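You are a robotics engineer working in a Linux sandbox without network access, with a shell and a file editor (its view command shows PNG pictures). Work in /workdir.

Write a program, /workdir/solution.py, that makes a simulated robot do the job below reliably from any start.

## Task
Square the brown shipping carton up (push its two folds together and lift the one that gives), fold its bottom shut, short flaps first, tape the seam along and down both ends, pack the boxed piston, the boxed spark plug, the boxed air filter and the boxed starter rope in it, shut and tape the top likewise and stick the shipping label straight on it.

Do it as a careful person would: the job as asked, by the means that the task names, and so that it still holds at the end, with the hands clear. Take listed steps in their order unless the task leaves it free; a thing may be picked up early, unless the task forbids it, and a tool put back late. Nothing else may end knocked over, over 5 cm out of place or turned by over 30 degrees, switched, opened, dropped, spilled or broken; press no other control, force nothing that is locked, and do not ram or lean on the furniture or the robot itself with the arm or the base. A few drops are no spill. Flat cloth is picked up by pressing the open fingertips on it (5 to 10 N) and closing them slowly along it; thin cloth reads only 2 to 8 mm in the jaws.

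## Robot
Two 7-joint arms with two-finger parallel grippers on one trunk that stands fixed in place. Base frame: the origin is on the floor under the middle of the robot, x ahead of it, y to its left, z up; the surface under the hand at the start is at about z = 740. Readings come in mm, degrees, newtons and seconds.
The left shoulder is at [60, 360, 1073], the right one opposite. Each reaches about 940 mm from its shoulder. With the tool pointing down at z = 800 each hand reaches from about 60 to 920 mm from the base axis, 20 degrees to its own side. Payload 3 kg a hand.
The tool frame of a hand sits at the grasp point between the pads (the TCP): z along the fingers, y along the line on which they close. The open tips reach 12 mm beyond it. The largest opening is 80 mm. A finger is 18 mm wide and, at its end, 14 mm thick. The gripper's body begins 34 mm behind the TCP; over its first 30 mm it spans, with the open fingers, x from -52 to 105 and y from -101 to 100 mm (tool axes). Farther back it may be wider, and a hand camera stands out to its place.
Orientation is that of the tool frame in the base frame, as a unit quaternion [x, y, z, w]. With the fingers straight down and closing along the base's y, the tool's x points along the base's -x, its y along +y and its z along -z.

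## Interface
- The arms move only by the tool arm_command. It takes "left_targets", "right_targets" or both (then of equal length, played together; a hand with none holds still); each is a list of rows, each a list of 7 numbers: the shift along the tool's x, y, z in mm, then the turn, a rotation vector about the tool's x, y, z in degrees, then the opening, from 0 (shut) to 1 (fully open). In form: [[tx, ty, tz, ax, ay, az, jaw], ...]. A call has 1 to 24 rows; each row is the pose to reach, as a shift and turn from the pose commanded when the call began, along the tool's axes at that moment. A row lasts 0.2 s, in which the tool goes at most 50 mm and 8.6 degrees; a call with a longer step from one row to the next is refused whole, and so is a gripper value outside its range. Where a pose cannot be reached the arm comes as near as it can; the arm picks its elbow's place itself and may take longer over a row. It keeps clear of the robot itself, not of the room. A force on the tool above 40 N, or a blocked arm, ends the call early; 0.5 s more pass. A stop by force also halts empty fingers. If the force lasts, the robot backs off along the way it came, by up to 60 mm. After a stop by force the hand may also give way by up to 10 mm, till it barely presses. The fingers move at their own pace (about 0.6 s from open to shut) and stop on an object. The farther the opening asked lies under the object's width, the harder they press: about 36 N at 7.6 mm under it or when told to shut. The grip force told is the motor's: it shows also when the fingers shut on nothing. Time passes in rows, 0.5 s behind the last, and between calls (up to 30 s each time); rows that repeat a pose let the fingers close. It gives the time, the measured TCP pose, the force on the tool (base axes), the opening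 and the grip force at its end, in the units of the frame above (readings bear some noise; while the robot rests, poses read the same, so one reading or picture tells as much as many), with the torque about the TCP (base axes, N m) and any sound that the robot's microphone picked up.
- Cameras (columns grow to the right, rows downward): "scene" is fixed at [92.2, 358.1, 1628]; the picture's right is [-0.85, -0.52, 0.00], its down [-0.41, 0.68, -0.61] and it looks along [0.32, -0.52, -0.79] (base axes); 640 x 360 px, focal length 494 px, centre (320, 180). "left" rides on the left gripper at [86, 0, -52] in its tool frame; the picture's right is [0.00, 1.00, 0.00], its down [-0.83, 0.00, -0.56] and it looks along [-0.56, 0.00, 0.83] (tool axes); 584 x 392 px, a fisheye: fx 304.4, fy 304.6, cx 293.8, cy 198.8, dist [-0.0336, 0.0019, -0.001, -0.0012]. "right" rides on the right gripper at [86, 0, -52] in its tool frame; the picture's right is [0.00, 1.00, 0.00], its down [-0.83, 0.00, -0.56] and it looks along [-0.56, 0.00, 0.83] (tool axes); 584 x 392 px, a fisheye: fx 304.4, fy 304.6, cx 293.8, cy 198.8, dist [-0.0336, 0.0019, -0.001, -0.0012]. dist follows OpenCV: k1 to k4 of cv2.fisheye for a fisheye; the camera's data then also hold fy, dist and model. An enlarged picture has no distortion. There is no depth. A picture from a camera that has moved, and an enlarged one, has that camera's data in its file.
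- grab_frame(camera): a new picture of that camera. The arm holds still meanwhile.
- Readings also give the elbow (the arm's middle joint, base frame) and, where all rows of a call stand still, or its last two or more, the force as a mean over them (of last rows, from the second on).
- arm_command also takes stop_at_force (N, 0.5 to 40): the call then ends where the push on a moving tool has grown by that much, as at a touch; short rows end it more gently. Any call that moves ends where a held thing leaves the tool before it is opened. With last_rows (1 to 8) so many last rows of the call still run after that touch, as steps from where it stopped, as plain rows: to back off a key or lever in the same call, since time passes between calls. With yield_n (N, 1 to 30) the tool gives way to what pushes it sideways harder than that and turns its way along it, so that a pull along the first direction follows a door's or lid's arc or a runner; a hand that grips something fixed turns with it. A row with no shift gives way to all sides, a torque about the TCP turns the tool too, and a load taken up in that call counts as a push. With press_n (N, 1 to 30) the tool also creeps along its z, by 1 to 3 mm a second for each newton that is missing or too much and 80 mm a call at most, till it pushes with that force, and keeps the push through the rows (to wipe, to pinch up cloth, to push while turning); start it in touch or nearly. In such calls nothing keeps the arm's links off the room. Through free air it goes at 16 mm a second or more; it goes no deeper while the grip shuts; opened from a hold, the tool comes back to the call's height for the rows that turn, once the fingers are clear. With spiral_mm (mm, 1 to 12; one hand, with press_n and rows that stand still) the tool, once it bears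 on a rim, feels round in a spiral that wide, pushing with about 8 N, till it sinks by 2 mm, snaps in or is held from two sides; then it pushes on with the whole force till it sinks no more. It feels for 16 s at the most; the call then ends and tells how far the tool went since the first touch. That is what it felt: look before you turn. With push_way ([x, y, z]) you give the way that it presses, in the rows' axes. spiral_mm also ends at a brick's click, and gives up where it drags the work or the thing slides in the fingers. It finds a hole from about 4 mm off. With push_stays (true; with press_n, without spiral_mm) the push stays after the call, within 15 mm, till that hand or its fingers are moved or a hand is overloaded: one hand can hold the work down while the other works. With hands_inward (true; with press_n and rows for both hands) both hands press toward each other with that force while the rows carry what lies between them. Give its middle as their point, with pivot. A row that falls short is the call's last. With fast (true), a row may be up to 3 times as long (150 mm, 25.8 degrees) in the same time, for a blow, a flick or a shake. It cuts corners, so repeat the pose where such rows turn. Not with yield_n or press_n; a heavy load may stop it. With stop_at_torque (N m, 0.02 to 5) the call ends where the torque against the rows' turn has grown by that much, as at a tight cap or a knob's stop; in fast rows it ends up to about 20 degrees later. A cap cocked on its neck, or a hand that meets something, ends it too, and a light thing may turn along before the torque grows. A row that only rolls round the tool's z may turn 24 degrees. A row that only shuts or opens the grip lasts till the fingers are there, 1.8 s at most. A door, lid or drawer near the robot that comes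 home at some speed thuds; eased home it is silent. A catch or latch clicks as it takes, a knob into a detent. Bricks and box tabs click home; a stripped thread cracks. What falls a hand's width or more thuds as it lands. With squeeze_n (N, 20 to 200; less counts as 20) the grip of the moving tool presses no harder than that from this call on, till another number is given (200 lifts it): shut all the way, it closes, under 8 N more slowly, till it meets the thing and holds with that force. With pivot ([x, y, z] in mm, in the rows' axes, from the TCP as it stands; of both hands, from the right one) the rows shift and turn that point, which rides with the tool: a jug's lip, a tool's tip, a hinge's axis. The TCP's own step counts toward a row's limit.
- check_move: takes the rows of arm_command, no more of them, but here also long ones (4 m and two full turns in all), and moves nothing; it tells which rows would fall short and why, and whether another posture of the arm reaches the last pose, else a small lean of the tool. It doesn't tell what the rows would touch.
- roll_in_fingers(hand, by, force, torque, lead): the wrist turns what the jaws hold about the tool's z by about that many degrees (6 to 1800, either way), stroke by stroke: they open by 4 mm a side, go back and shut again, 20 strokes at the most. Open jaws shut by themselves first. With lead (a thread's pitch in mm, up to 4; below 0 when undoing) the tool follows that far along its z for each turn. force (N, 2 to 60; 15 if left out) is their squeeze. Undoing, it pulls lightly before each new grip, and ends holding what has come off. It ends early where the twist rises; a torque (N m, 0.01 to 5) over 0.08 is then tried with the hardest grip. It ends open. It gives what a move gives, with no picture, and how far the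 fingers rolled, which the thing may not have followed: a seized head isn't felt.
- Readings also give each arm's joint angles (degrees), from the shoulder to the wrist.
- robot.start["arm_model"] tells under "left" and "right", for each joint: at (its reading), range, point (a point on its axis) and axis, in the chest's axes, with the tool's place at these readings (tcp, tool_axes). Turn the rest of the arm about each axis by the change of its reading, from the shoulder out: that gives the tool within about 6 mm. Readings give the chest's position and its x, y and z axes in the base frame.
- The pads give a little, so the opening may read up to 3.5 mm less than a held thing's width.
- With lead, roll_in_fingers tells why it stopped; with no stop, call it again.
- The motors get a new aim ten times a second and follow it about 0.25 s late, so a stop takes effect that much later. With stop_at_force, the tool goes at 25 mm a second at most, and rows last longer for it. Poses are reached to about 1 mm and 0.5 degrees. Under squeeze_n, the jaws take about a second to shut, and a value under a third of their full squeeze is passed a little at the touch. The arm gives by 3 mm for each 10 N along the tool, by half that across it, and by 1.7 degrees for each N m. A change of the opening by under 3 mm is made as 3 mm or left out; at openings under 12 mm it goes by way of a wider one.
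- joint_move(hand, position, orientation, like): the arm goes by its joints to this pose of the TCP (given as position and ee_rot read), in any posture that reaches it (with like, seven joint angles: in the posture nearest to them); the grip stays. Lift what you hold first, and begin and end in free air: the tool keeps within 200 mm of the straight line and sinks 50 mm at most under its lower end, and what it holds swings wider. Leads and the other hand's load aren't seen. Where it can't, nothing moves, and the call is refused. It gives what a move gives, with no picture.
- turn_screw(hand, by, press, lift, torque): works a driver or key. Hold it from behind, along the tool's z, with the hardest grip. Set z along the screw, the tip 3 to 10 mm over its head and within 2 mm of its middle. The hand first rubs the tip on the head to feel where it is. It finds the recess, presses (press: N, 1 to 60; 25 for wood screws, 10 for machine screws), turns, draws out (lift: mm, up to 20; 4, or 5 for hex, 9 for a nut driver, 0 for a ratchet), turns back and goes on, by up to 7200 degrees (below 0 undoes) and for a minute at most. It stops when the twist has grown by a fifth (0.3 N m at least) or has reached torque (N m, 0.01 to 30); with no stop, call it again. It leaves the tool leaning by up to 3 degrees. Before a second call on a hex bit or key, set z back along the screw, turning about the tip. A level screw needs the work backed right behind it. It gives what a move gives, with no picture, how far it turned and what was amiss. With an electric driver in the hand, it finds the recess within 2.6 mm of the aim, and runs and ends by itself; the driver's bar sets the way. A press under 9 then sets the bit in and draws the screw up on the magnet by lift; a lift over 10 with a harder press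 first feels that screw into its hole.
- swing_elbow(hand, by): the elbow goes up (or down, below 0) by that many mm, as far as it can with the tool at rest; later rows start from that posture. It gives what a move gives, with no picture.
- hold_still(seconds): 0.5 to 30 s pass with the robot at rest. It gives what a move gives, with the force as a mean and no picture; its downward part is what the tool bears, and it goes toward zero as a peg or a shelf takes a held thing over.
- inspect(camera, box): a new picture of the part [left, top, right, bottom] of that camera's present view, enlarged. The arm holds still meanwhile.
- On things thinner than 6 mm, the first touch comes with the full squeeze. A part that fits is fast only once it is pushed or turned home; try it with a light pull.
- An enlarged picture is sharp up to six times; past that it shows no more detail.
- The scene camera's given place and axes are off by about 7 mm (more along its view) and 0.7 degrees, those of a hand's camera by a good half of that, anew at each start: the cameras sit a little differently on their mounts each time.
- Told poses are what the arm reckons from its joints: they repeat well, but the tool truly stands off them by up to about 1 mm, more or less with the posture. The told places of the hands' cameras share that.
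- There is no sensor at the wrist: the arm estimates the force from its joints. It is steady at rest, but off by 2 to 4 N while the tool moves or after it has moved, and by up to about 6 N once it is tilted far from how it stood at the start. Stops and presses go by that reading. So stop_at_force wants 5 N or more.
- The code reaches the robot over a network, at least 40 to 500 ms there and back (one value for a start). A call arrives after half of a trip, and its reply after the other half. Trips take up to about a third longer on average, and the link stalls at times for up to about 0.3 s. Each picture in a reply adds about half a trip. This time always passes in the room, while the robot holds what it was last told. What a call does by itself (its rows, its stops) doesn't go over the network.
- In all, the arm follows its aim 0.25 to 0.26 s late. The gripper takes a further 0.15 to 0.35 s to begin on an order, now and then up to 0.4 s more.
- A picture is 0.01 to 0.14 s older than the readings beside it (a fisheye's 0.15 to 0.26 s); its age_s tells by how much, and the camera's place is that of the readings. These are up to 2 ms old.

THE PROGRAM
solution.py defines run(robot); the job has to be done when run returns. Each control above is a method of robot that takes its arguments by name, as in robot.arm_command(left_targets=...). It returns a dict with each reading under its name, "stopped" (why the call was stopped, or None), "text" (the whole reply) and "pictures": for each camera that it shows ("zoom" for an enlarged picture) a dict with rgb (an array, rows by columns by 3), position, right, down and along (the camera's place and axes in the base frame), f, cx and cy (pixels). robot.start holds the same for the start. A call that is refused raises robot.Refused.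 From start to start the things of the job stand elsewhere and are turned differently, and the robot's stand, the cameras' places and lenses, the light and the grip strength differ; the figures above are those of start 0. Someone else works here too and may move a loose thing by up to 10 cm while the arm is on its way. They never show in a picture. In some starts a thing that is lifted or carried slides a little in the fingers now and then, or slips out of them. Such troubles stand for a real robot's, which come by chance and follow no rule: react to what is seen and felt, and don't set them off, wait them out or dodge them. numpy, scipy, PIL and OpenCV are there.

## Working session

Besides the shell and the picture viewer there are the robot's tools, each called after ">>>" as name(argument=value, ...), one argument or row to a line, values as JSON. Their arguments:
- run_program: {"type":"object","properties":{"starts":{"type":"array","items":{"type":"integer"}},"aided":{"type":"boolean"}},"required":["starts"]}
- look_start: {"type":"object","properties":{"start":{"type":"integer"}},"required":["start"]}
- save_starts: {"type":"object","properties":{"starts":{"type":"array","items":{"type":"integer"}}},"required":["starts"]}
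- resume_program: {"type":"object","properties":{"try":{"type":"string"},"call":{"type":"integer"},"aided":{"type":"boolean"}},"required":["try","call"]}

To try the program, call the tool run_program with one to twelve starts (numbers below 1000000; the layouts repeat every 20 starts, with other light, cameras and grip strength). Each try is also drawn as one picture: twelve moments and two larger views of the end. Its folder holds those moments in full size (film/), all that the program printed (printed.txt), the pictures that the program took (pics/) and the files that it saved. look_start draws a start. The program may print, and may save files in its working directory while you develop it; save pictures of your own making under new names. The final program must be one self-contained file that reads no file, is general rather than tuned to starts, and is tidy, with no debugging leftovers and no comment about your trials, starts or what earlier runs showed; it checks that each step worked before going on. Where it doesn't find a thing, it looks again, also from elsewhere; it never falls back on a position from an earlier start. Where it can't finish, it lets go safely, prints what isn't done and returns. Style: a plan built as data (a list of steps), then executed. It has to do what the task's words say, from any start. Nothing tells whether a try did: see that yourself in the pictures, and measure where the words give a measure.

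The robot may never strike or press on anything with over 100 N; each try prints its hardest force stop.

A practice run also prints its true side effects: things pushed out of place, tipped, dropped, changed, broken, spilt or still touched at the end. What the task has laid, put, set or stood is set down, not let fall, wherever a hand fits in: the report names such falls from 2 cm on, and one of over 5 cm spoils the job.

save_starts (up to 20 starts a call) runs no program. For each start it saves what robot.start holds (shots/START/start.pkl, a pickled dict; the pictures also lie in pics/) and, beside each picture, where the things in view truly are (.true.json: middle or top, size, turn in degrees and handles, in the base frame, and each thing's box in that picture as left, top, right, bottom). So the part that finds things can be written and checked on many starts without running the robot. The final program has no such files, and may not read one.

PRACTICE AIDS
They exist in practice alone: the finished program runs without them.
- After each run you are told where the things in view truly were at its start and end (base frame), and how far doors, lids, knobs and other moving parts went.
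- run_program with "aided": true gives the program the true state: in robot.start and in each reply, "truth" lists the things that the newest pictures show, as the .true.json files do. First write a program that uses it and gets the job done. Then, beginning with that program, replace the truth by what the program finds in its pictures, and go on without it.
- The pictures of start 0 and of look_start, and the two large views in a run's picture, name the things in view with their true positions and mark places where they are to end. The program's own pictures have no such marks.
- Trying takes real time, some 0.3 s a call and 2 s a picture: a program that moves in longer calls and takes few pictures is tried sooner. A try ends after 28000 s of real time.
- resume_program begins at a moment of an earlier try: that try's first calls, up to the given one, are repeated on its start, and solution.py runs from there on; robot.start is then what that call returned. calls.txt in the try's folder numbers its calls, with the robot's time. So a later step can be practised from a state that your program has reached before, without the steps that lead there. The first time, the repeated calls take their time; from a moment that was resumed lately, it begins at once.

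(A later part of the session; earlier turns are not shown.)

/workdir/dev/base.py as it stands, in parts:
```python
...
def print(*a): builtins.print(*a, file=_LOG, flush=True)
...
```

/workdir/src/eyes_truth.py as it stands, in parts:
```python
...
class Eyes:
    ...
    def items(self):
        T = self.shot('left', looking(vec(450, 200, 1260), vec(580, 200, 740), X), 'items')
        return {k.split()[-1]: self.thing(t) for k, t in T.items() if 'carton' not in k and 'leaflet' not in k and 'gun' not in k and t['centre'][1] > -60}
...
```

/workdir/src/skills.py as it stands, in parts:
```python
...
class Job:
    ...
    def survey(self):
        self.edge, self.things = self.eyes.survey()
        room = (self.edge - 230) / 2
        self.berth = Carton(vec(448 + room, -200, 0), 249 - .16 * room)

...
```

>>> run_program(
  starts=[111,112,113,114,115,116,117,118,119],
  aided=true,
)

```text
start 111: the program ran to its end; ended at 37 s after 18 calls; force stops 0; side effects: none; picture: runs/056_start111/film.png
truly, at the start (base frame, mm): brown shipping carton middle [543.0, 16.0, 742.0], turned -73.0 degrees; boxed piston middle [728.0, 46.0, 768.0], turned 156.0 degrees; brown shipping carton inside top [500.0, 3.0, 828.0], turned -73.0 degrees; boxed spark plug middle [396.0, 196.0, 753.0], turned -42.0 degrees; boxed air filter middle [530.0, 336.0, 757.0], turned -47.0 degrees; boxed starter rope middle [552.0, 210.0, 755.0], turned -86.0 degrees; shipping label middle [665.0, 265.0, 815.0], turned -100.0 degrees; brown shipping carton back top flap middle [682.0, -120.0, 752.0], turned to 0.0 degrees (shut 90.0, open 0.0); brown shipping carton back wall middle [592.0, -147.0, 752.0], turned to 178.0 degrees (shut 90.0, open 0.0);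 brown shipping carton front top flap middle [632.0, 43.0, 742.0], turned to 0.0 degrees (shut 90.0, open 0.0); carton leaflet middle [914.0, -200.0, 873.0], turned -87.0 degrees; brown shipping carton back bottom flap middle [502.0, -174.0, 752.0], turned to 0.0 degrees (shut 90.0, open 0.0); brown shipping carton left top flap middle [618.0, 75.0, 749.0], turned to 0.0 degrees (shut 90.0, open 0.0); brown shipping carton left wall middle [532.0, 49.0, 749.0], turned to 2.0 degrees (shut 90.0, open 0.0); brown shipping carton front bottom flap middle [453.0, -12.0, 742.0], turned to 0.0 degrees (shut 90.0, open 0.0); brown shipping carton left bottom flap middle [446.0, 23.0, 749.0], turned to 0.0 degrees (shut 90.0, open 0.0)
truly, at the end (base frame, mm): boxed piston middle [728.0, 46.0, 768.0], turned 156.0 degrees; brown shipping carton inside top [500.0, 3.0, 828.0], turned -73.0 degrees; boxed spark plug middle [396.0, 196.0, 753.0], turned -42.0 degrees; boxed air filter middle [530.0, 336.0, 757.0], turned -47.0 degrees; boxed starter rope middle [552.0, 210.0, 755.0], turned -86.0 degrees; shipping label middle [665.0, 265.0, 815.0], turned -100.0 degrees
truly, parts that move: brown shipping carton back top flap turns from 90 (shut) to 0 (open) degrees: 0 at the start, 0 to 0 on the way, 0 at the end; brown shipping carton back wall turns from 90 (shut) to 0 (open) degrees: 178 at the start, 178 to 178 on the way, 178 at the end; brown shipping carton front top flap turns from 90 (shut) to 0 (open) degrees: 0 at the start, 0 to 0 on the way, 0 at the end; brown shipping carton back bottom flap turns from 90 (shut) to 0 (open) degrees: 0 at the start, 0 to 0 on the way, 0 at the end; brown shipping carton left top flap turns from 90 (shut) to 0 (open) degrees: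 0 at the start, 0 to 0 on the way, 0 at the end; brown shipping carton left wall turns from 90 (shut) to 0 (open) degrees: 2 at the start, 2 to 2 on the way, 2 at the end; brown shipping carton front bottom flap turns from 90 (shut) to 0 (open) degrees: 0 at the start, 0 to 0 on the way, 0 at the end; brown shipping carton left bottom flap turns from 90 (shut) to 0 (open) degrees: 0 at the start, 0 to 0 on the way, 0 at the end

start 112: the program ran to its end; ended at 36 s after 18 calls; force stops 0; side effects: none; picture: runs/056_start112/film.png
truly, at the start (base frame, mm): brown shipping carton middle [526.0, -108.0, 742.0], turned -63.0 degrees; boxed piston middle [702.0, 281.0, 768.0], turned 49.0 degrees; brown shipping carton inside top [486.0, -128.0, 828.0], turned -63.0 degrees; boxed spark plug middle [425.0, 104.0, 753.0], turned 106.0 degrees; boxed air filter middle [627.0, 197.0, 757.0], turned -174.0 degrees; boxed starter rope middle [506.0, 104.0, 755.0], turned 100.0 degrees; shipping label middle [733.0, 150.0, 815.0], turned -77.0 degrees; brown shipping carton back bottom flap middle [519.0, -302.0, 752.0], turned to 0.0 degrees (shut 90.0, open 0.0); brown shipping carton back wall middle [602.0, -260.0, 752.0], turned to 178.0 degrees (shut 90.0, open 0.0); brown shipping carton front bottom flap middle [442.0, -150.0, 742.0], turned to 0.0 degrees (shut 90.0, open 0.0); brown shipping carton left bottom flap middle [430.0, -117.0, 749.0], turned to 0.0 degrees (shut 90.0, open 0.0); brown shipping carton left wall middle [510.0, -77.0, 749.0], turned to 2.0 degrees (shut 90.0, open 0.0); label feeder middle [758.0, 156.0, 777.0], turned -77.0 degrees; brown shipping carton back top flap middle [686.0, -218.0, 752.0],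 turned to 0.0 degrees (shut 90.0, open 0.0); brown shipping carton front top flap middle [610.0, -66.0, 742.0], turned to 0.0 degrees (shut 90.0, open 0.0); brown shipping carton left top flap middle [591.0, -36.0, 749.0], turned to 0.0 degrees (shut 90.0, open 0.0)
truly, at the end (base frame, mm): brown shipping carton middle [526.0, -108.0, 742.0], turned -63.0 degrees; boxed piston middle [702.0, 281.0, 768.0], turned 49.0 degrees; brown shipping carton inside top [486.0, -128.0, 828.0], turned -63.0 degrees; boxed spark plug middle [425.0, 104.0, 753.0], turned 106.0 degrees; boxed air filter middle [627.0, 197.0, 757.0], turned -174.0 degrees; boxed starter rope middle [506.0, 104.0, 755.0], turned 100.0 degrees; shipping label middle [733.0, 150.0, 815.0], turned -77.0 degrees
truly, parts that move: brown shipping carton back bottom flap turns from 90 (shut) to 0 (open) degrees: 0 at the start, 0 to 0 on the way, 0 at the end; brown shipping carton back wall turns from 90 (shut) to 0 (open) degrees: 178 at the start, 178 to 178 on the way, 178 at the end; brown shipping carton front bottom flap turns from 90 (shut) to 0 (open) degrees: 0 at the start, 0 to 0 on the way, 0 at the end; brown shipping carton left bottom flap turns from 90 (shut) to 0 (open) degrees: 0 at the start, 0 to 0 on the way, 0 at the end; brown shipping carton left wall turns from 90 (shut) to 0 (open) degrees: 2 at the start, 2 to 2 on the way, 2 at the end; brown shipping carton back top flap turns from 90 (shut) to 0 (open) degrees: 0 at the start, 0 to 0 on the way, 0 at the end; brown shipping carton front top flap turns from 90 (shut) to 0 (open) degrees: 0 at the start, 0 to 0 on the way, 0 at the end; brown shipping carton left top flap turns from 90 (shut) to 0 (open) degrees: 0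 at the start, 0 to 0 on the way, 0 at the end

start 113: the program ran to its end; ended at 35 s after 18 calls; force stops 0; side effects: none; picture: runs/056_start113/film.png
truly, at the start (base frame, mm): brown shipping carton middle [580.0, -95.0, 742.0], turned -90.0 degrees; boxed piston middle [519.0, 248.0, 768.0], turned -150.0 degrees; brown shipping carton inside top [535.0, -95.0, 828.0], turned -90.0 degrees; boxed spark plug middle [625.0, 142.0, 753.0], turned -115.0 degrees; boxed air filter middle [640.0, 289.0, 757.0], turned -136.0 degrees; boxed starter rope middle [502.0, 122.0, 755.0], turned 109.0 degrees; shipping label middle [720.0, 150.0, 815.0], turned -90.0 degrees; brown shipping carton back bottom flap middle [486.0, -265.0, 752.0], turned to 0.0 degrees (shut 90.0, open 0.0); brown shipping carton front bottom flap middle [486.0, -95.0, 742.0], turned to 0.0 degrees (shut 90.0, open 0.0); brown shipping carton left bottom flap middle [490.0, -60.0, 749.0], turned to 0.0 degrees (shut 90.0, open 0.0); brown shipping carton back wall middle [580.0, -265.0, 752.0], turned to 178.0 degrees (shut 90.0, open 0.0); brown shipping carton left wall middle [580.0, -60.0, 749.0], turned to 2.0 degrees (shut 90.0, open 0.0); brown shipping carton back top flap middle [674.0, -265.0, 752.0], turned to 0.0 degrees (shut 90.0, open 0.0); brown shipping carton front top flap middle [674.0, -95.0, 742.0], turned to 0.0 degrees (shut 90.0, open 0.0); brown shipping carton left top flap middle [670.0, -60.0, 749.0], turned to 0.0 degrees (shut 90.0, open 0.0); label feeder middle [746.0, 150.0, 777.0], turned -90.0 degrees
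truly, at the end (base frame, mm): brown shipping carton middle [580.0, -95.0, 742.0], turned -90.0 degrees; boxed piston middle [519.0, 248.0, 768.0], turned -150.0 degrees; brown shipping carton inside top [535.0, -95.0, 828.0], turned -90.0 degrees; boxed spark plug middle [625.0, 142.0, 753.0], turned -115.0 degrees; boxed air filter middle [640.0, 289.0, 757.0], turned -136.0 degrees; boxed starter rope middle [502.0, 122.0, 755.0], turned 109.0 degrees; shipping label middle [720.0, 150.0, 815.0], turned -90.0 degrees
truly, parts that move: brown shipping carton back bottom flap turns from 90 (shut) to 0 (open) degrees: 0 at the start, 0 to 0 on the way, 0 at the end; brown shipping carton front bottom flap turns from 90 (shut) to 0 (open) degrees: 0 at the start, 0 to 0 on the way, 0 at the end; brown shipping carton left bottom flap turns from 90 (shut) to 0 (open) degrees: 0 at the start, 0 to 0 on the way, 0 at the end; brown shipping carton back wall turns from 90 (shut) to 0 (open) degrees: 178 at the start, 178 to 178 on the way, 178 at the end; brown shipping carton left wall turns from 90 (shut) to 0 (open) degrees: 2 at the start, 2 to 2 on the way, 2 at the end; brown shipping carton back top flap turns from 90 (shut) to 0 (open) degrees: 0 at the start, 0 to 0 on the way, 0 at the end; brown shipping carton front top flap turns from 90 (shut) to 0 (open) degrees: 0 at the start, 0 to 0 on the way, 0 at the end; brown shipping carton left top flap turns from 90 (shut) to 0 (open) degrees: 0 at the start, 0 to 0 on the way, 0 at the end

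start 114: the program ran to its end; ended at 34 s after 18 calls; force stops 0; side effects: none; picture: runs/056_start114/film.png
truly, at the start (base frame, mm): brown shipping carton middle [669.0, -99.0, 742.0], turned -94.0 degrees; boxed piston middle [445.0, 160.0, 768.0], turned 167.0 degrees; brown shipping carton inside top [625.0, -96.0, 828.0], turned -94.0 degrees; boxed spark plug middle [452.0, 254.0, 753.0], turned 89.0 degrees; boxed air filter middle [567.0, 220.0, 757.0], turned -159.0 degrees; boxed starter rope middle [549.0, 108.0, 755.0], turned 12.0 degrees; shipping label middle [741.0, 195.0, 815.0], turned -64.0 degrees; brown shipping carton back bottom flap middle [564.0, -263.0, 752.0], turned to 0.0 degrees (shut 90.0, open 0.0); brown shipping carton back wall middle [658.0, -269.0, 752.0], turned to 178.0 degrees (shut 90.0, open 0.0); brown shipping carton front bottom flap middle [576.0, -93.0, 742.0], turned to 0.0 degrees (shut 90.0, open 0.0); brown shipping carton back top flap middle [752.0, -275.0, 752.0], turned to 0.0 degrees (shut 90.0, open 0.0); brown shipping carton left bottom flap middle [582.0, -58.0, 749.0], turned to 0.0 degrees (shut 90.0, open 0.0); brown shipping carton left wall middle [672.0, -64.0, 749.0], turned to 2.0 degrees (shut 90.0, open 0.0); red tape gun middle [594.0, -506.0, 769.0], turned 2.0 degrees; label feeder middle [765.0, 207.0, 777.0], turned -64.0 degrees; brown shipping carton front top flap middle [763.0, -106.0, 742.0], turned to 0.0 degrees (shut 90.0, open 0.0)
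truly, at the end (base frame, mm): brown shipping carton middle [669.0, -99.0, 742.0], turned -94.0 degrees; boxed piston middle [445.0, 160.0, 768.0], turned 167.0 degrees; brown shipping carton inside top [625.0, -96.0, 828.0], turned -94.0 degrees; boxed spark plug middle [452.0, 254.0, 753.0], turned 89.0 degrees; boxed air filter middle [567.0, 220.0, 757.0], turned -159.0 degrees; boxed starter rope middle [549.0, 108.0, 755.0], turned 12.0 degrees; shipping label middle [741.0, 195.0, 815.0], turned -64.0 degrees
truly, parts that move: brown shipping carton back bottom flap turns from 90 (shut) to 0 (open) degrees: 0 at the start, 0 to 0 on the way, 0 at the end; brown shipping carton back wall turns from 90 (shut) to 0 (open) degrees: 178 at the start, 178 to 178 on the way, 178 at the end; brown shipping carton front bottom flap turns from 90 (shut) to 0 (open) degrees: 0 at the start, 0 to 0 on the way, 0 at the end; brown shipping carton back top flap turns from 90 (shut) to 0 (open) degrees: 0 at the start, 0 to 0 on the way, 0 at the end; brown shipping carton left bottom flap turns from 90 (shut) to 0 (open) degrees: 0 at the start, 0 to 0 on the way, 0 at the end; brown shipping carton left wall turns from 90 (shut) to 0 (open) degrees: 2 at the start, 2 to 2 on the way, 2 at the end; brown shipping carton front top flap turns from 90 (shut) to 0 (open) degrees: 0 at the start, 0 to 0 on the way, 0 at the end; brown shipping carton right bottom flap turns from 90 (shut) to 0 (open) degrees: -0 at the start, -0 to -0 on the way, -0 at the end

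start 115: the program ran to its end; ended at 33 s after 18 calls; force stops 0; side effects: none; picture: runs/056_start115/film.png
truly, at the start (base frame, mm): brown shipping carton middle [558.0, -82.0, 742.0], turned -103.0 degrees; boxed piston middle [438.0, 133.0, 768.0], turned -67.0 degrees; brown shipping carton inside top [514.0, -72.0, 828.0], turned -103.0 degrees; boxed spark plug middle [655.0, 300.0, 753.0], turned 103.0 degrees; boxed air filter middle [556.0, 242.0, 757.0], turned -158.0 degrees; boxed starter rope middle [542.0, 113.0, 755.0], turned -68.0 degrees; shipping label middle [760.0, 175.0, 815.0], turned -74.0 degrees; brown shipping carton back top flap middle [611.0, -268.0, 752.0], turned to 0.0 degrees (shut 90.0, open 0.0); brown shipping carton front top flap middle [649.0, -103.0, 742.0], turned to 0.0 degrees (shut 90.0, open 0.0); brown shipping carton right top flap middle [600.0, -302.0, 745.0], turned to -0.0 degrees (shut 90.0, open 0.0); brown shipping carton left top flap middle [653.0, -68.0, 749.0], turned to 0.0 degrees (shut 90.0, open 0.0); brown shipping carton back wall middle [520.0, -247.0, 752.0], turned to 178.0 degrees (shut 90.0, open 0.0); brown shipping carton right wall middle [512.0, -282.0, 745.0], turned to 2.0 degrees (shut 90.0, open 0.0); brown shipping carton left wall middle [566.0, -48.0, 749.0], turned to 2.0 degrees (shut 90.0, open 0.0); label feeder middle [785.0, 183.0, 777.0], turned -74.0 degrees; carton leaflet middle [936.0, -284.0, 873.0], turned -87.0 degrees
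truly, at the end (base frame, mm): brown shipping carton middle [558.0, -82.0, 742.0], turned -103.0 degrees; boxed piston middle [438.0, 133.0, 768.0], turned -67.0 degrees; brown shipping carton inside top [514.0, -72.0, 828.0], turned -103.0 degrees; boxed spark plug middle [655.0, 300.0, 753.0], turned 103.0 degrees; boxed air filter middle [556.0, 242.0, 757.0], turned -158.0 degrees; boxed starter rope middle [542.0, 113.0, 755.0], turned -68.0 degrees; shipping label middle [760.0, 175.0, 815.0], turned -74.0 degrees
truly, parts that move: brown shipping carton back top flap turns from 90 (shut) to 0 (open) degrees: 0 at the start, 0 to 0 on the way, 0 at the end; brown shipping carton front top flap turns from 90 (shut) to 0 (open) degrees: 0 at the start, 0 to 0 on the way, 0 at the end; brown shipping carton right top flap turns from 90 (shut) to 0 (open) degrees: -0 at the start, -0 to -0 on the way, -0 at the end; brown shipping carton left top flap turns from 90 (shut) to 0 (open) degrees: 0 at the start, 0 to 0 on the way, 0 at the end; brown shipping carton back wall turns from 90 (shut) to 0 (open) degrees: 178 at the start, 178 to 178 on the way, 178 at the end; brown shipping carton right wall turns from 90 (shut) to 0 (open) degrees: 2 at the start, 2 to 2 on the way, 2 at the end; brown shipping carton left wall turns from 90 (shut) to 0 (open) degrees: 2 at the start, 2 to 2 on the way, 2 at the end; brown shipping carton back bottom flap turns from 90 (shut) to 0 (open) degrees: 0 at the start, 0 to 0 on the way, 0 at the end

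start 116: the program ran to its end; ended at 29 s after 18 calls; force stops 0; side effects: none; picture: runs/056_start116/film.png
truly, at the start (base frame, mm): brown shipping carton middle [429.0, -137.0, 742.0], turned -95.0 degrees; boxed piston middle [339.0, 64.0, 768.0], turned -28.0 degrees; brown shipping carton inside top [385.0, -133.0, 828.0], turned -95.0 degrees; boxed spark plug middle [332.0, 168.0, 753.0], turned 100.0 degrees; boxed air filter middle [539.0, 292.0, 757.0], turned -178.0 degrees; boxed starter rope middle [482.0, 113.0, 755.0], turned 58.0 degrees; shipping label middle [686.0, 93.0, 815.0], turned -66.0 degrees; label feeder middle [709.0, 104.0, 777.0], turned -66.0 degrees; brown shipping carton left top flap middle [522.0, -110.0, 749.0], turned to 0.0 degrees (shut 90.0, open 0.0); brown shipping carton front top flap middle [523.0, -145.0, 742.0], turned to 0.0 degrees (shut 90.0, open 0.0); brown shipping carton back top flap middle [508.0, -315.0, 752.0], turned to 0.0 degrees (shut 90.0, open 0.0); carton leaflet middle [807.0, -297.0, 873.0], turned -80.0 degrees; brown shipping carton left wall middle [433.0, -102.0, 749.0], turned to 2.0 degrees (shut 90.0, open 0.0); brown shipping carton back wall middle [414.0, -306.0, 752.0], turned to 178.0 degrees (shut 90.0, open 0.0); brown shipping carton right wall middle [411.0, -341.0, 745.0], turned to 2.0 degrees (shut 90.0, open 0.0); brown shipping carton left bottom flap middle [343.0, -94.0, 749.0], turned to 0.0 degrees (shut 90.0, open 0.0)
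truly, at the end (base frame, mm): brown shipping carton middle [429.0, -137.0, 742.0], turned -95.0 degrees; boxed piston middle [339.0, 64.0, 768.0], turned -28.0 degrees; brown shipping carton inside top [385.0, -133.0, 828.0], turned -95.0 degrees; boxed spark plug middle [332.0, 168.0, 753.0], turned 100.0 degrees; boxed air filter middle [539.0, 292.0, 757.0], turned -178.0 degrees; boxed starter rope middle [482.0, 113.0, 755.0], turned 58.0 degrees; shipping label middle [686.0, 93.0, 815.0], turned -66.0 degrees; red tape gun middle [494.0, -506.0, 769.0], turned 2.0 degrees
truly, parts that move: brown shipping carton left top flap turns from 90 (shut) to 0 (open) degrees: 0 at the start, 0 to 0 on the way, 0 at the end; brown shipping carton front top flap turns from 90 (shut) to 0 (open) degrees: 0 at the start, 0 to 0 on the way, 0 at the end; brown shipping carton back top flap turns from 90 (shut) to 0 (open) degrees: 0 at the start, 0 to 0 on the way, 0 at the end; brown shipping carton left wall turns from 90 (shut) to 0 (open) degrees: 2 at the start, 2 to 2 on the way, 2 at the end; brown shipping carton back wall turns from 90 (shut) to 0 (open) degrees: 178 at the start, 178 to 178 on the way, 178 at the end; brown shipping carton right wall turns from 90 (shut) to 0 (open) degrees: 2 at the start, 2 to 2 on the way, 2 at the end; brown shipping carton left bottom flap turns from 90 (shut) to 0 (open) degrees: 0 at the start, 0 to 0 on the way, 0 at the end; brown shipping carton back bottom flap turns from 90 (shut) to 0 (open) degrees: 0 at the start, 0 to 0 on the way, 0 at the end

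start 117: the program ran to its end; ended at 31 s after 18 calls; force stops 0; side effects: none; picture: runs/056_start117/film.png
truly, at the start (base frame, mm): brown shipping carton middle [485.0, -92.0, 742.0], turned -84.0 degrees; boxed piston middle [475.0, 125.0, 768.0], turned -27.0 degrees; brown shipping carton inside top [441.0, -96.0, 828.0], turned -84.0 degrees; boxed spark plug middle [471.0, 299.0, 753.0], turned -166.0 degrees; boxed air filter middle [579.0, 263.0, 757.0], turned 88.0 degrees; boxed starter rope middle [574.0, 132.0, 755.0], turned 79.0 degrees; shipping label middle [706.0, 104.0, 815.0], turned -102.0 degrees; brown shipping carton back wall middle [503.0, -260.0, 752.0], turned to 178.0 degrees (shut 90.0, open 0.0); brown shipping carton back bottom flap middle [410.0, -271.0, 752.0], turned to 0.0 degrees (shut 90.0, open 0.0); brown shipping carton back top flap middle [596.0, -250.0, 752.0], turned to 0.0 degrees (shut 90.0, open 0.0); brown shipping carton front bottom flap middle [392.0, -102.0, 742.0], turned to 0.0 degrees (shut 90.0, open 0.0); brown shipping carton left wall middle [481.0, -57.0, 749.0], turned to 2.0 degrees (shut 90.0, open 0.0); brown shipping carton front top flap middle [578.0, -82.0, 742.0], turned to 0.0 degrees (shut 90.0, open 0.0); brown shipping carton left bottom flap middle [392.0, -66.0, 749.0], turned to 0.0 degrees (shut 90.0, open 0.0); brown shipping carton left top flap middle [571.0, -47.0, 749.0], turned to 0.0 degrees (shut 90.0, open 0.0); label feeder middle [731.0, 99.0, 777.0], turned -102.0 degrees
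truly, at the end (base frame, mm): brown shipping carton middle [485.0, -92.0, 742.0], turned -84.0 degrees; boxed piston middle [475.0, 125.0, 768.0], turned -27.0 degrees; brown shipping carton inside top [441.0, -96.0, 828.0], turned -84.0 degrees; boxed spark plug middle [471.0, 299.0, 753.0], turned -166.0 degrees; boxed air filter middle [579.0, 263.0, 757.0], turned 88.0 degrees; boxed starter rope middle [574.0, 132.0, 755.0], turned 79.0 degrees; shipping label middle [706.0, 104.0, 815.0], turned -102.0 degrees
truly, parts that move: brown shipping carton back wall turns from 90 (shut) to 0 (open) degrees: 178 at the start, 178 to 178 on the way, 178 at the end; brown shipping carton back bottom flap turns from 90 (shut) to 0 (open) degrees: 0 at the start, 0 to 0 on the way, 0 at the end; brown shipping carton back top flap turns from 90 (shut) to 0 (open) degrees: 0 at the start, 0 to 0 on the way, 0 at the end; brown shipping carton front bottom flap turns from 90 (shut) to 0 (open) degrees: 0 at the start, 0 to 0 on the way, 0 at the end; brown shipping carton left wall turns from 90 (shut) to 0 (open) degrees: 2 at the start, 2 to 2 on the way, 2 at the end; brown shipping carton front top flap turns from 90 (shut) to 0 (open) degrees: 0 at the start, 0 to 0 on the way, 0 at the end; brown shipping carton left bottom flap turns from 90 (shut) to 0 (open) degrees: 0 at the start, 0 to 0 on the way, 0 at the end; brown shipping carton left top flap turns from 90 (shut) to 0 (open) degrees: 0 at the start, 0 to 0 on the way, 0 at the end

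start 118: the program ran to its end; ended at 29 s after 18 calls; force stops 0; side effects: none; picture: runs/056_start118/film.png
truly, at the start (base frame, mm): brown shipping carton middle [547.0, -132.0, 742.0], turned -78.0 degrees; boxed piston middle [510.0, 48.0, 768.0], turned 49.0 degrees; brown shipping carton inside top [504.0, -141.0, 828.0], turned -78.0 degrees; boxed spark plug middle [432.0, 210.0, 753.0], turned 66.0 degrees; boxed air filter middle [686.0, 247.0, 757.0], turned 5.0 degrees; boxed starter rope middle [636.0, 109.0, 755.0], turned -129.0 degrees; shipping label middle [752.0, 130.0, 815.0], turned -95.0 degrees; brown shipping carton back top flap middle [674.0, -278.0, 752.0], turned to 0.0 degrees (shut 90.0, open 0.0); brown shipping carton back wall middle [582.0, -298.0, 752.0], turned to 178.0 degrees (shut 90.0, open 0.0); brown shipping carton front top flap middle [639.0, -112.0, 742.0], turned to 0.0 degrees (shut 90.0, open 0.0); brown shipping carton left top flap middle [628.0, -79.0, 749.0], turned to 0.0 degrees (shut 90.0, open 0.0); brown shipping carton right wall middle [590.0, -333.0, 745.0], turned to 2.0 degrees (shut 90.0, open 0.0); brown shipping carton left wall middle [540.0, -97.0, 749.0], turned to 2.0 degrees (shut 90.0, open 0.0); brown shipping carton back bottom flap middle [491.0, -317.0, 752.0], turned to 0.0 degrees (shut 90.0, open 0.0); label feeder middle [778.0, 127.0, 777.0], turned -95.0 degrees; carton leaflet middle [900.0, -353.0, 873.0], turned -87.0 degrees
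truly, at the end (base frame, mm): brown shipping carton middle [547.0, -132.0, 742.0], turned -78.0 degrees; boxed piston middle [510.0, 48.0, 768.0], turned 49.0 degrees; brown shipping carton inside top [504.0, -141.0, 828.0], turned -78.0 degrees; boxed spark plug middle [432.0, 210.0, 753.0], turned 66.0 degrees; boxed air filter middle [686.0, 247.0, 757.0], turned 5.0 degrees; boxed starter rope middle [636.0, 109.0, 755.0], turned -129.0 degrees; shipping label middle [752.0, 130.0, 815.0], turned -95.0 degrees
truly, parts that move: brown shipping carton back top flap turns from 90 (shut) to 0 (open) degrees: 0 at the start, 0 to 0 on the way, 0 at the end; brown shipping carton back wall turns from 90 (shut) to 0 (open) degrees: 178 at the start, 178 to 178 on the way, 178 at the end; brown shipping carton front top flap turns from 90 (shut) to 0 (open) degrees: 0 at the start, 0 to 0 on the way, 0 at the end; brown shipping carton left top flap turns from 90 (shut) to 0 (open) degrees: 0 at the start, 0 to 0 on the way, 0 at the end; brown shipping carton right wall turns from 90 (shut) to 0 (open) degrees: 2 at the start, 2 to 2 on the way, 2 at the end; brown shipping carton left wall turns from 90 (shut) to 0 (open) degrees: 2 at the start, 2 to 2 on the way, 2 at the end; brown shipping carton back bottom flap turns from 90 (shut) to 0 (open) degrees: 0 at the start, 0 to 0 on the way, 0 at the end; brown shipping carton right bottom flap turns from 90 (shut) to 0 (open) degrees: -0 at the start, -0 to -0 on the way, -0 at the end

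start 119: the program ran to its end; ended at 37 s after 18 calls; force stops 0; side effects: none; picture: runs/056_start119/film.png
truly, at the start (base frame, mm): brown shipping carton middle [625.0, -93.0, 742.0], turned -107.0 degrees; boxed piston middle [496.0, 129.0, 768.0], turned 58.0 degrees; brown shipping carton inside top [583.0, -80.0, 828.0], turned -107.0 degrees; boxed spark plug middle [448.0, 313.0, 753.0], turned -64.0 degrees; boxed air filter middle [547.0, 309.0, 757.0], turned 109.0 degrees; boxed starter rope middle [579.0, 135.0, 755.0], turned -175.0 degrees; shipping label middle [676.0, 149.0, 815.0], turned -105.0 degrees; brown shipping carton back wall middle [576.0, -255.0, 752.0], turned to 178.0 degrees (shut 90.0, open 0.0); brown shipping carton right wall middle [566.0, -289.0, 745.0], turned to 2.0 degrees (shut 90.0, open 0.0); brown shipping carton back bottom flap middle [487.0, -228.0, 752.0], turned to 0.0 degrees (shut 90.0, open 0.0); brown shipping carton back top flap middle [666.0, -282.0, 752.0], turned to 0.0 degrees (shut 90.0, open 0.0); brown shipping carton right bottom flap middle [480.0, -263.0, 745.0], turned to -0.0 degrees (shut 90.0, open 0.0); brown shipping carton right top flap middle [653.0, -315.0, 745.0], turned to -0.0 degrees (shut 90.0, open 0.0); brown shipping carton left wall middle [635.0, -59.0, 749.0], turned to 2.0 degrees (shut 90.0, open 0.0); brown shipping carton front bottom flap middle [535.0, -66.0, 742.0], turned to 0.0 degrees (shut 90.0, open 0.0); brown shipping carton front top flap middle [715.0, -119.0, 742.0], turned to 0.0 degrees (shut 90.0, open 0.0)
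truly, at the end (base frame, mm): brown shipping carton middle [625.0, -93.0, 742.0], turned -107.0 degrees; boxed piston middle [496.0, 129.0, 768.0], turned 58.0 degrees; brown shipping carton inside top [583.0, -80.0, 828.0], turned -107.0 degrees; boxed spark plug middle [448.0, 313.0, 753.0], turned -64.0 degrees; boxed air filter middle [547.0, 309.0, 757.0], turned 109.0 degrees; boxed starter rope middle [579.0, 135.0, 755.0], turned -175.0 degrees; shipping label middle [676.0, 149.0, 815.0], turned -105.0 degrees
truly, parts that move: brown shipping carton back wall turns from 90 (shut) to 0 (open) degrees: 178 at the start, 178 to 178 on the way, 178 at the end; brown shipping carton right wall turns from 90 (shut) to 0 (open) degrees: 2 at the start, 2 to 2 on the way, 2 at the end; brown shipping carton back bottom flap turns from 90 (shut) to 0 (open) degrees: 0 at the start, 0 to 0 on the way, 0 at the end; brown shipping carton back top flap turns from 90 (shut) to 0 (open) degrees: 0 at the start, 0 to 0 on the way, 0 at the end; brown shipping carton right bottom flap turns from 90 (shut) to 0 (open) degrees: -0 at the start, -0 to -0 on the way, -0 at the end; brown shipping carton right top flap turns from 90 (shut) to 0 (open) degrees: -0 at the start, -0 to -0 on the way, -0 at the end; brown shipping carton left wall turns from 90 (shut) to 0 (open) degrees: 2 at the start, 2 to 2 on the way, 2 at the end; brown shipping carton front bottom flap turns from 90 (shut) to 0 (open) degrees: 0 at the start, 0 to 0 on the way, 0 at the end
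```

```bash
cd /workdir
python3 - <<'E'
import pickle,glob,json,numpy as np
extra={}
for f in sorted(glob.glob('runs/*_start1[01][0-9]/survey.pkl')):
    n=int(f.split('start')[1][:3])-100; d=pickle.load(open(f,'rb')); T={}
    for k in d: T.update(d[k][1])
    extra[n]={k:{a:b for a,b in v.items() if a!='box'} for k,v in T.items()}
    g=T['red tape gun']; l=T['carton leaflet']; print(n,g['centre'],g['yaw'],l['centre'],l['yaw'],l['size'])
json.dump(extra,open('dev/extra.json','w'))
E
```

```text
0 [494.0, -506.0, 769.0] 2.0 [779.0, -185.0, 873.0] -82.0 [420.0, 193.0, 265.0]
1 [494.0, -506.0, 769.0] 2.0 [842.0, -188.0, 873.0] -92.0 [420.0, 193.0, 265.0]
2 [444.0, -506.0, 769.0] 2.0 [759.0, -203.0, 873.0] -102.0 [420.0, 193.0, 265.0]
3 [544.0, -456.0, 769.0] 2.0 [882.0, -72.0, 873.0] -97.0 [420.0, 193.0, 265.0]Traceback (most recent call last):
  File "<stdin>", line 7, in <module>
KeyError: 'carton leaflet'
```

```bash
cd /workdir && python3 - <<'E'
import pickle,glob,json,numpy as np
extra={}
for f in sorted(glob.glob('runs/*_start1[01][0-9]/survey.pkl')):
    n=int(f.split('start')[1][:3])-100; d=pickle.load(open(f,'rb')); T={}
    for k in d: T.update(d[k][1])
    extra[n]={k:{a:b for a,b in v.items() if a!='box'} for k,v in T.items()}
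    g=T['red tape gun']; l=T.get('carton leaflet',{}); print(n,g['centre'][:2],l.get('centre'),l.get('yaw'), end=' | ')
json.dump(extra,open('dev/extra.json','w'))
print(sorted({k for T in extra.values() for k in T if 'shipping carton' not in k}))
E
cat > dev/vlib.py <<'E'
"""offline vision helpers: DATA[n][view] = (pic, truth, pose)"""
import sys, os, pickle, glob, json, time
os.chdir('/workdir')
exec(open('src/core.py').read())
from PIL import Image, ImageDraw
np.set_printoptions(precision=1, suppress=True, linewidth=200)
log = print
DATA = {int(f.split('start')[1][:3]) - 100: pickle.load(open(f, 'rb')) for f in sorted(glob.glob('runs/*_start1[01][0-9]/survey.pkl'))}
TRUE = {int(k): v for k, v in json.load(open('dev/extra.json')).items()}
def sheet(ims, cols, name='tmp/a.png', scale=1):
    ims = [np.clip(np.asarray(i), 0, 255).astype(np.uint8) for i in ims]; ims = [np.dstack([i] * 3) if i.ndim == 2 else i for i in ims]
    h = max(i.shape[0] for i in ims); w = max(i.shape[1] for i in ims); rows = -(-len(ims) // cols)
    out = np.zeros((rows * h, cols * w, 3), np.uint8)
    for k, i in enumerate(ims): out[k // cols * h:k // cols * h + i.shape[0], k % cols * w:k % cols * w + i.shape[1]] = i
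    im = Image.fromarray(out); im.resize((int(im.width * scale), int(im.height * scale)), Image.LANCZOS).save(name)
E
cat > tmp/v.py <<'E'
exec(open('/workdir/dev/vlib.py').read())
sheet([DATA[n]['rw'][0]['rgb'] for n in range(20)], 4, scale=.66)
E
python3 tmp/v.py
```

```text
0 [494.0, -506.0] [779.0, -185.0, 873.0] -82.0 | 1 [494.0, -506.0] [842.0, -188.0, 873.0] -92.0 | 2 [444.0, -506.0] [759.0, -203.0, 873.0] -102.0 | 3 [544.0, -456.0] [882.0, -72.0, 873.0] -97.0 | 4 [594.0, -506.0] None None | 5 [494.0, -456.0] [785.0, -230.0, 873.0] -96.0 | 6 [544.0, -506.0] None None | 7 [644.0, -456.0] None None | 8 [494.0, -506.0] [825.0, -204.0, 873.0] -86.0 | 9 [594.0, -506.0] [943.0, -297.0, 873.0] -93.0 | 10 [544.0, -506.0] [827.0, -257.0, 873.0] -86.0 | 11 [544.0, -406.0] [914.0, -200.0, 873.0] -87.0 | 12 [594.0, -506.0] None None | 13 [594.0, -506.0] None None | 14 [594.0, -506.0] None None | 15 [594.0, -456.0] [936.0, -284.0, 873.0] -87.0 | 16 [494.0, -506.0] [807.0, -297.0, 873.0] -80.0 | 17 [594.0, -506.0] None None | 18 [594.0, -506.0] [900.0, -353.0, 873.0] -87.0 | 19 [594.0, -506.0] None None | ['boxed air filter', 'boxed piston', 'boxed spark plug', 'boxed starter rope', 'carton leaflet', 'label feeder', 'red tape gun', 'shipping label']
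```

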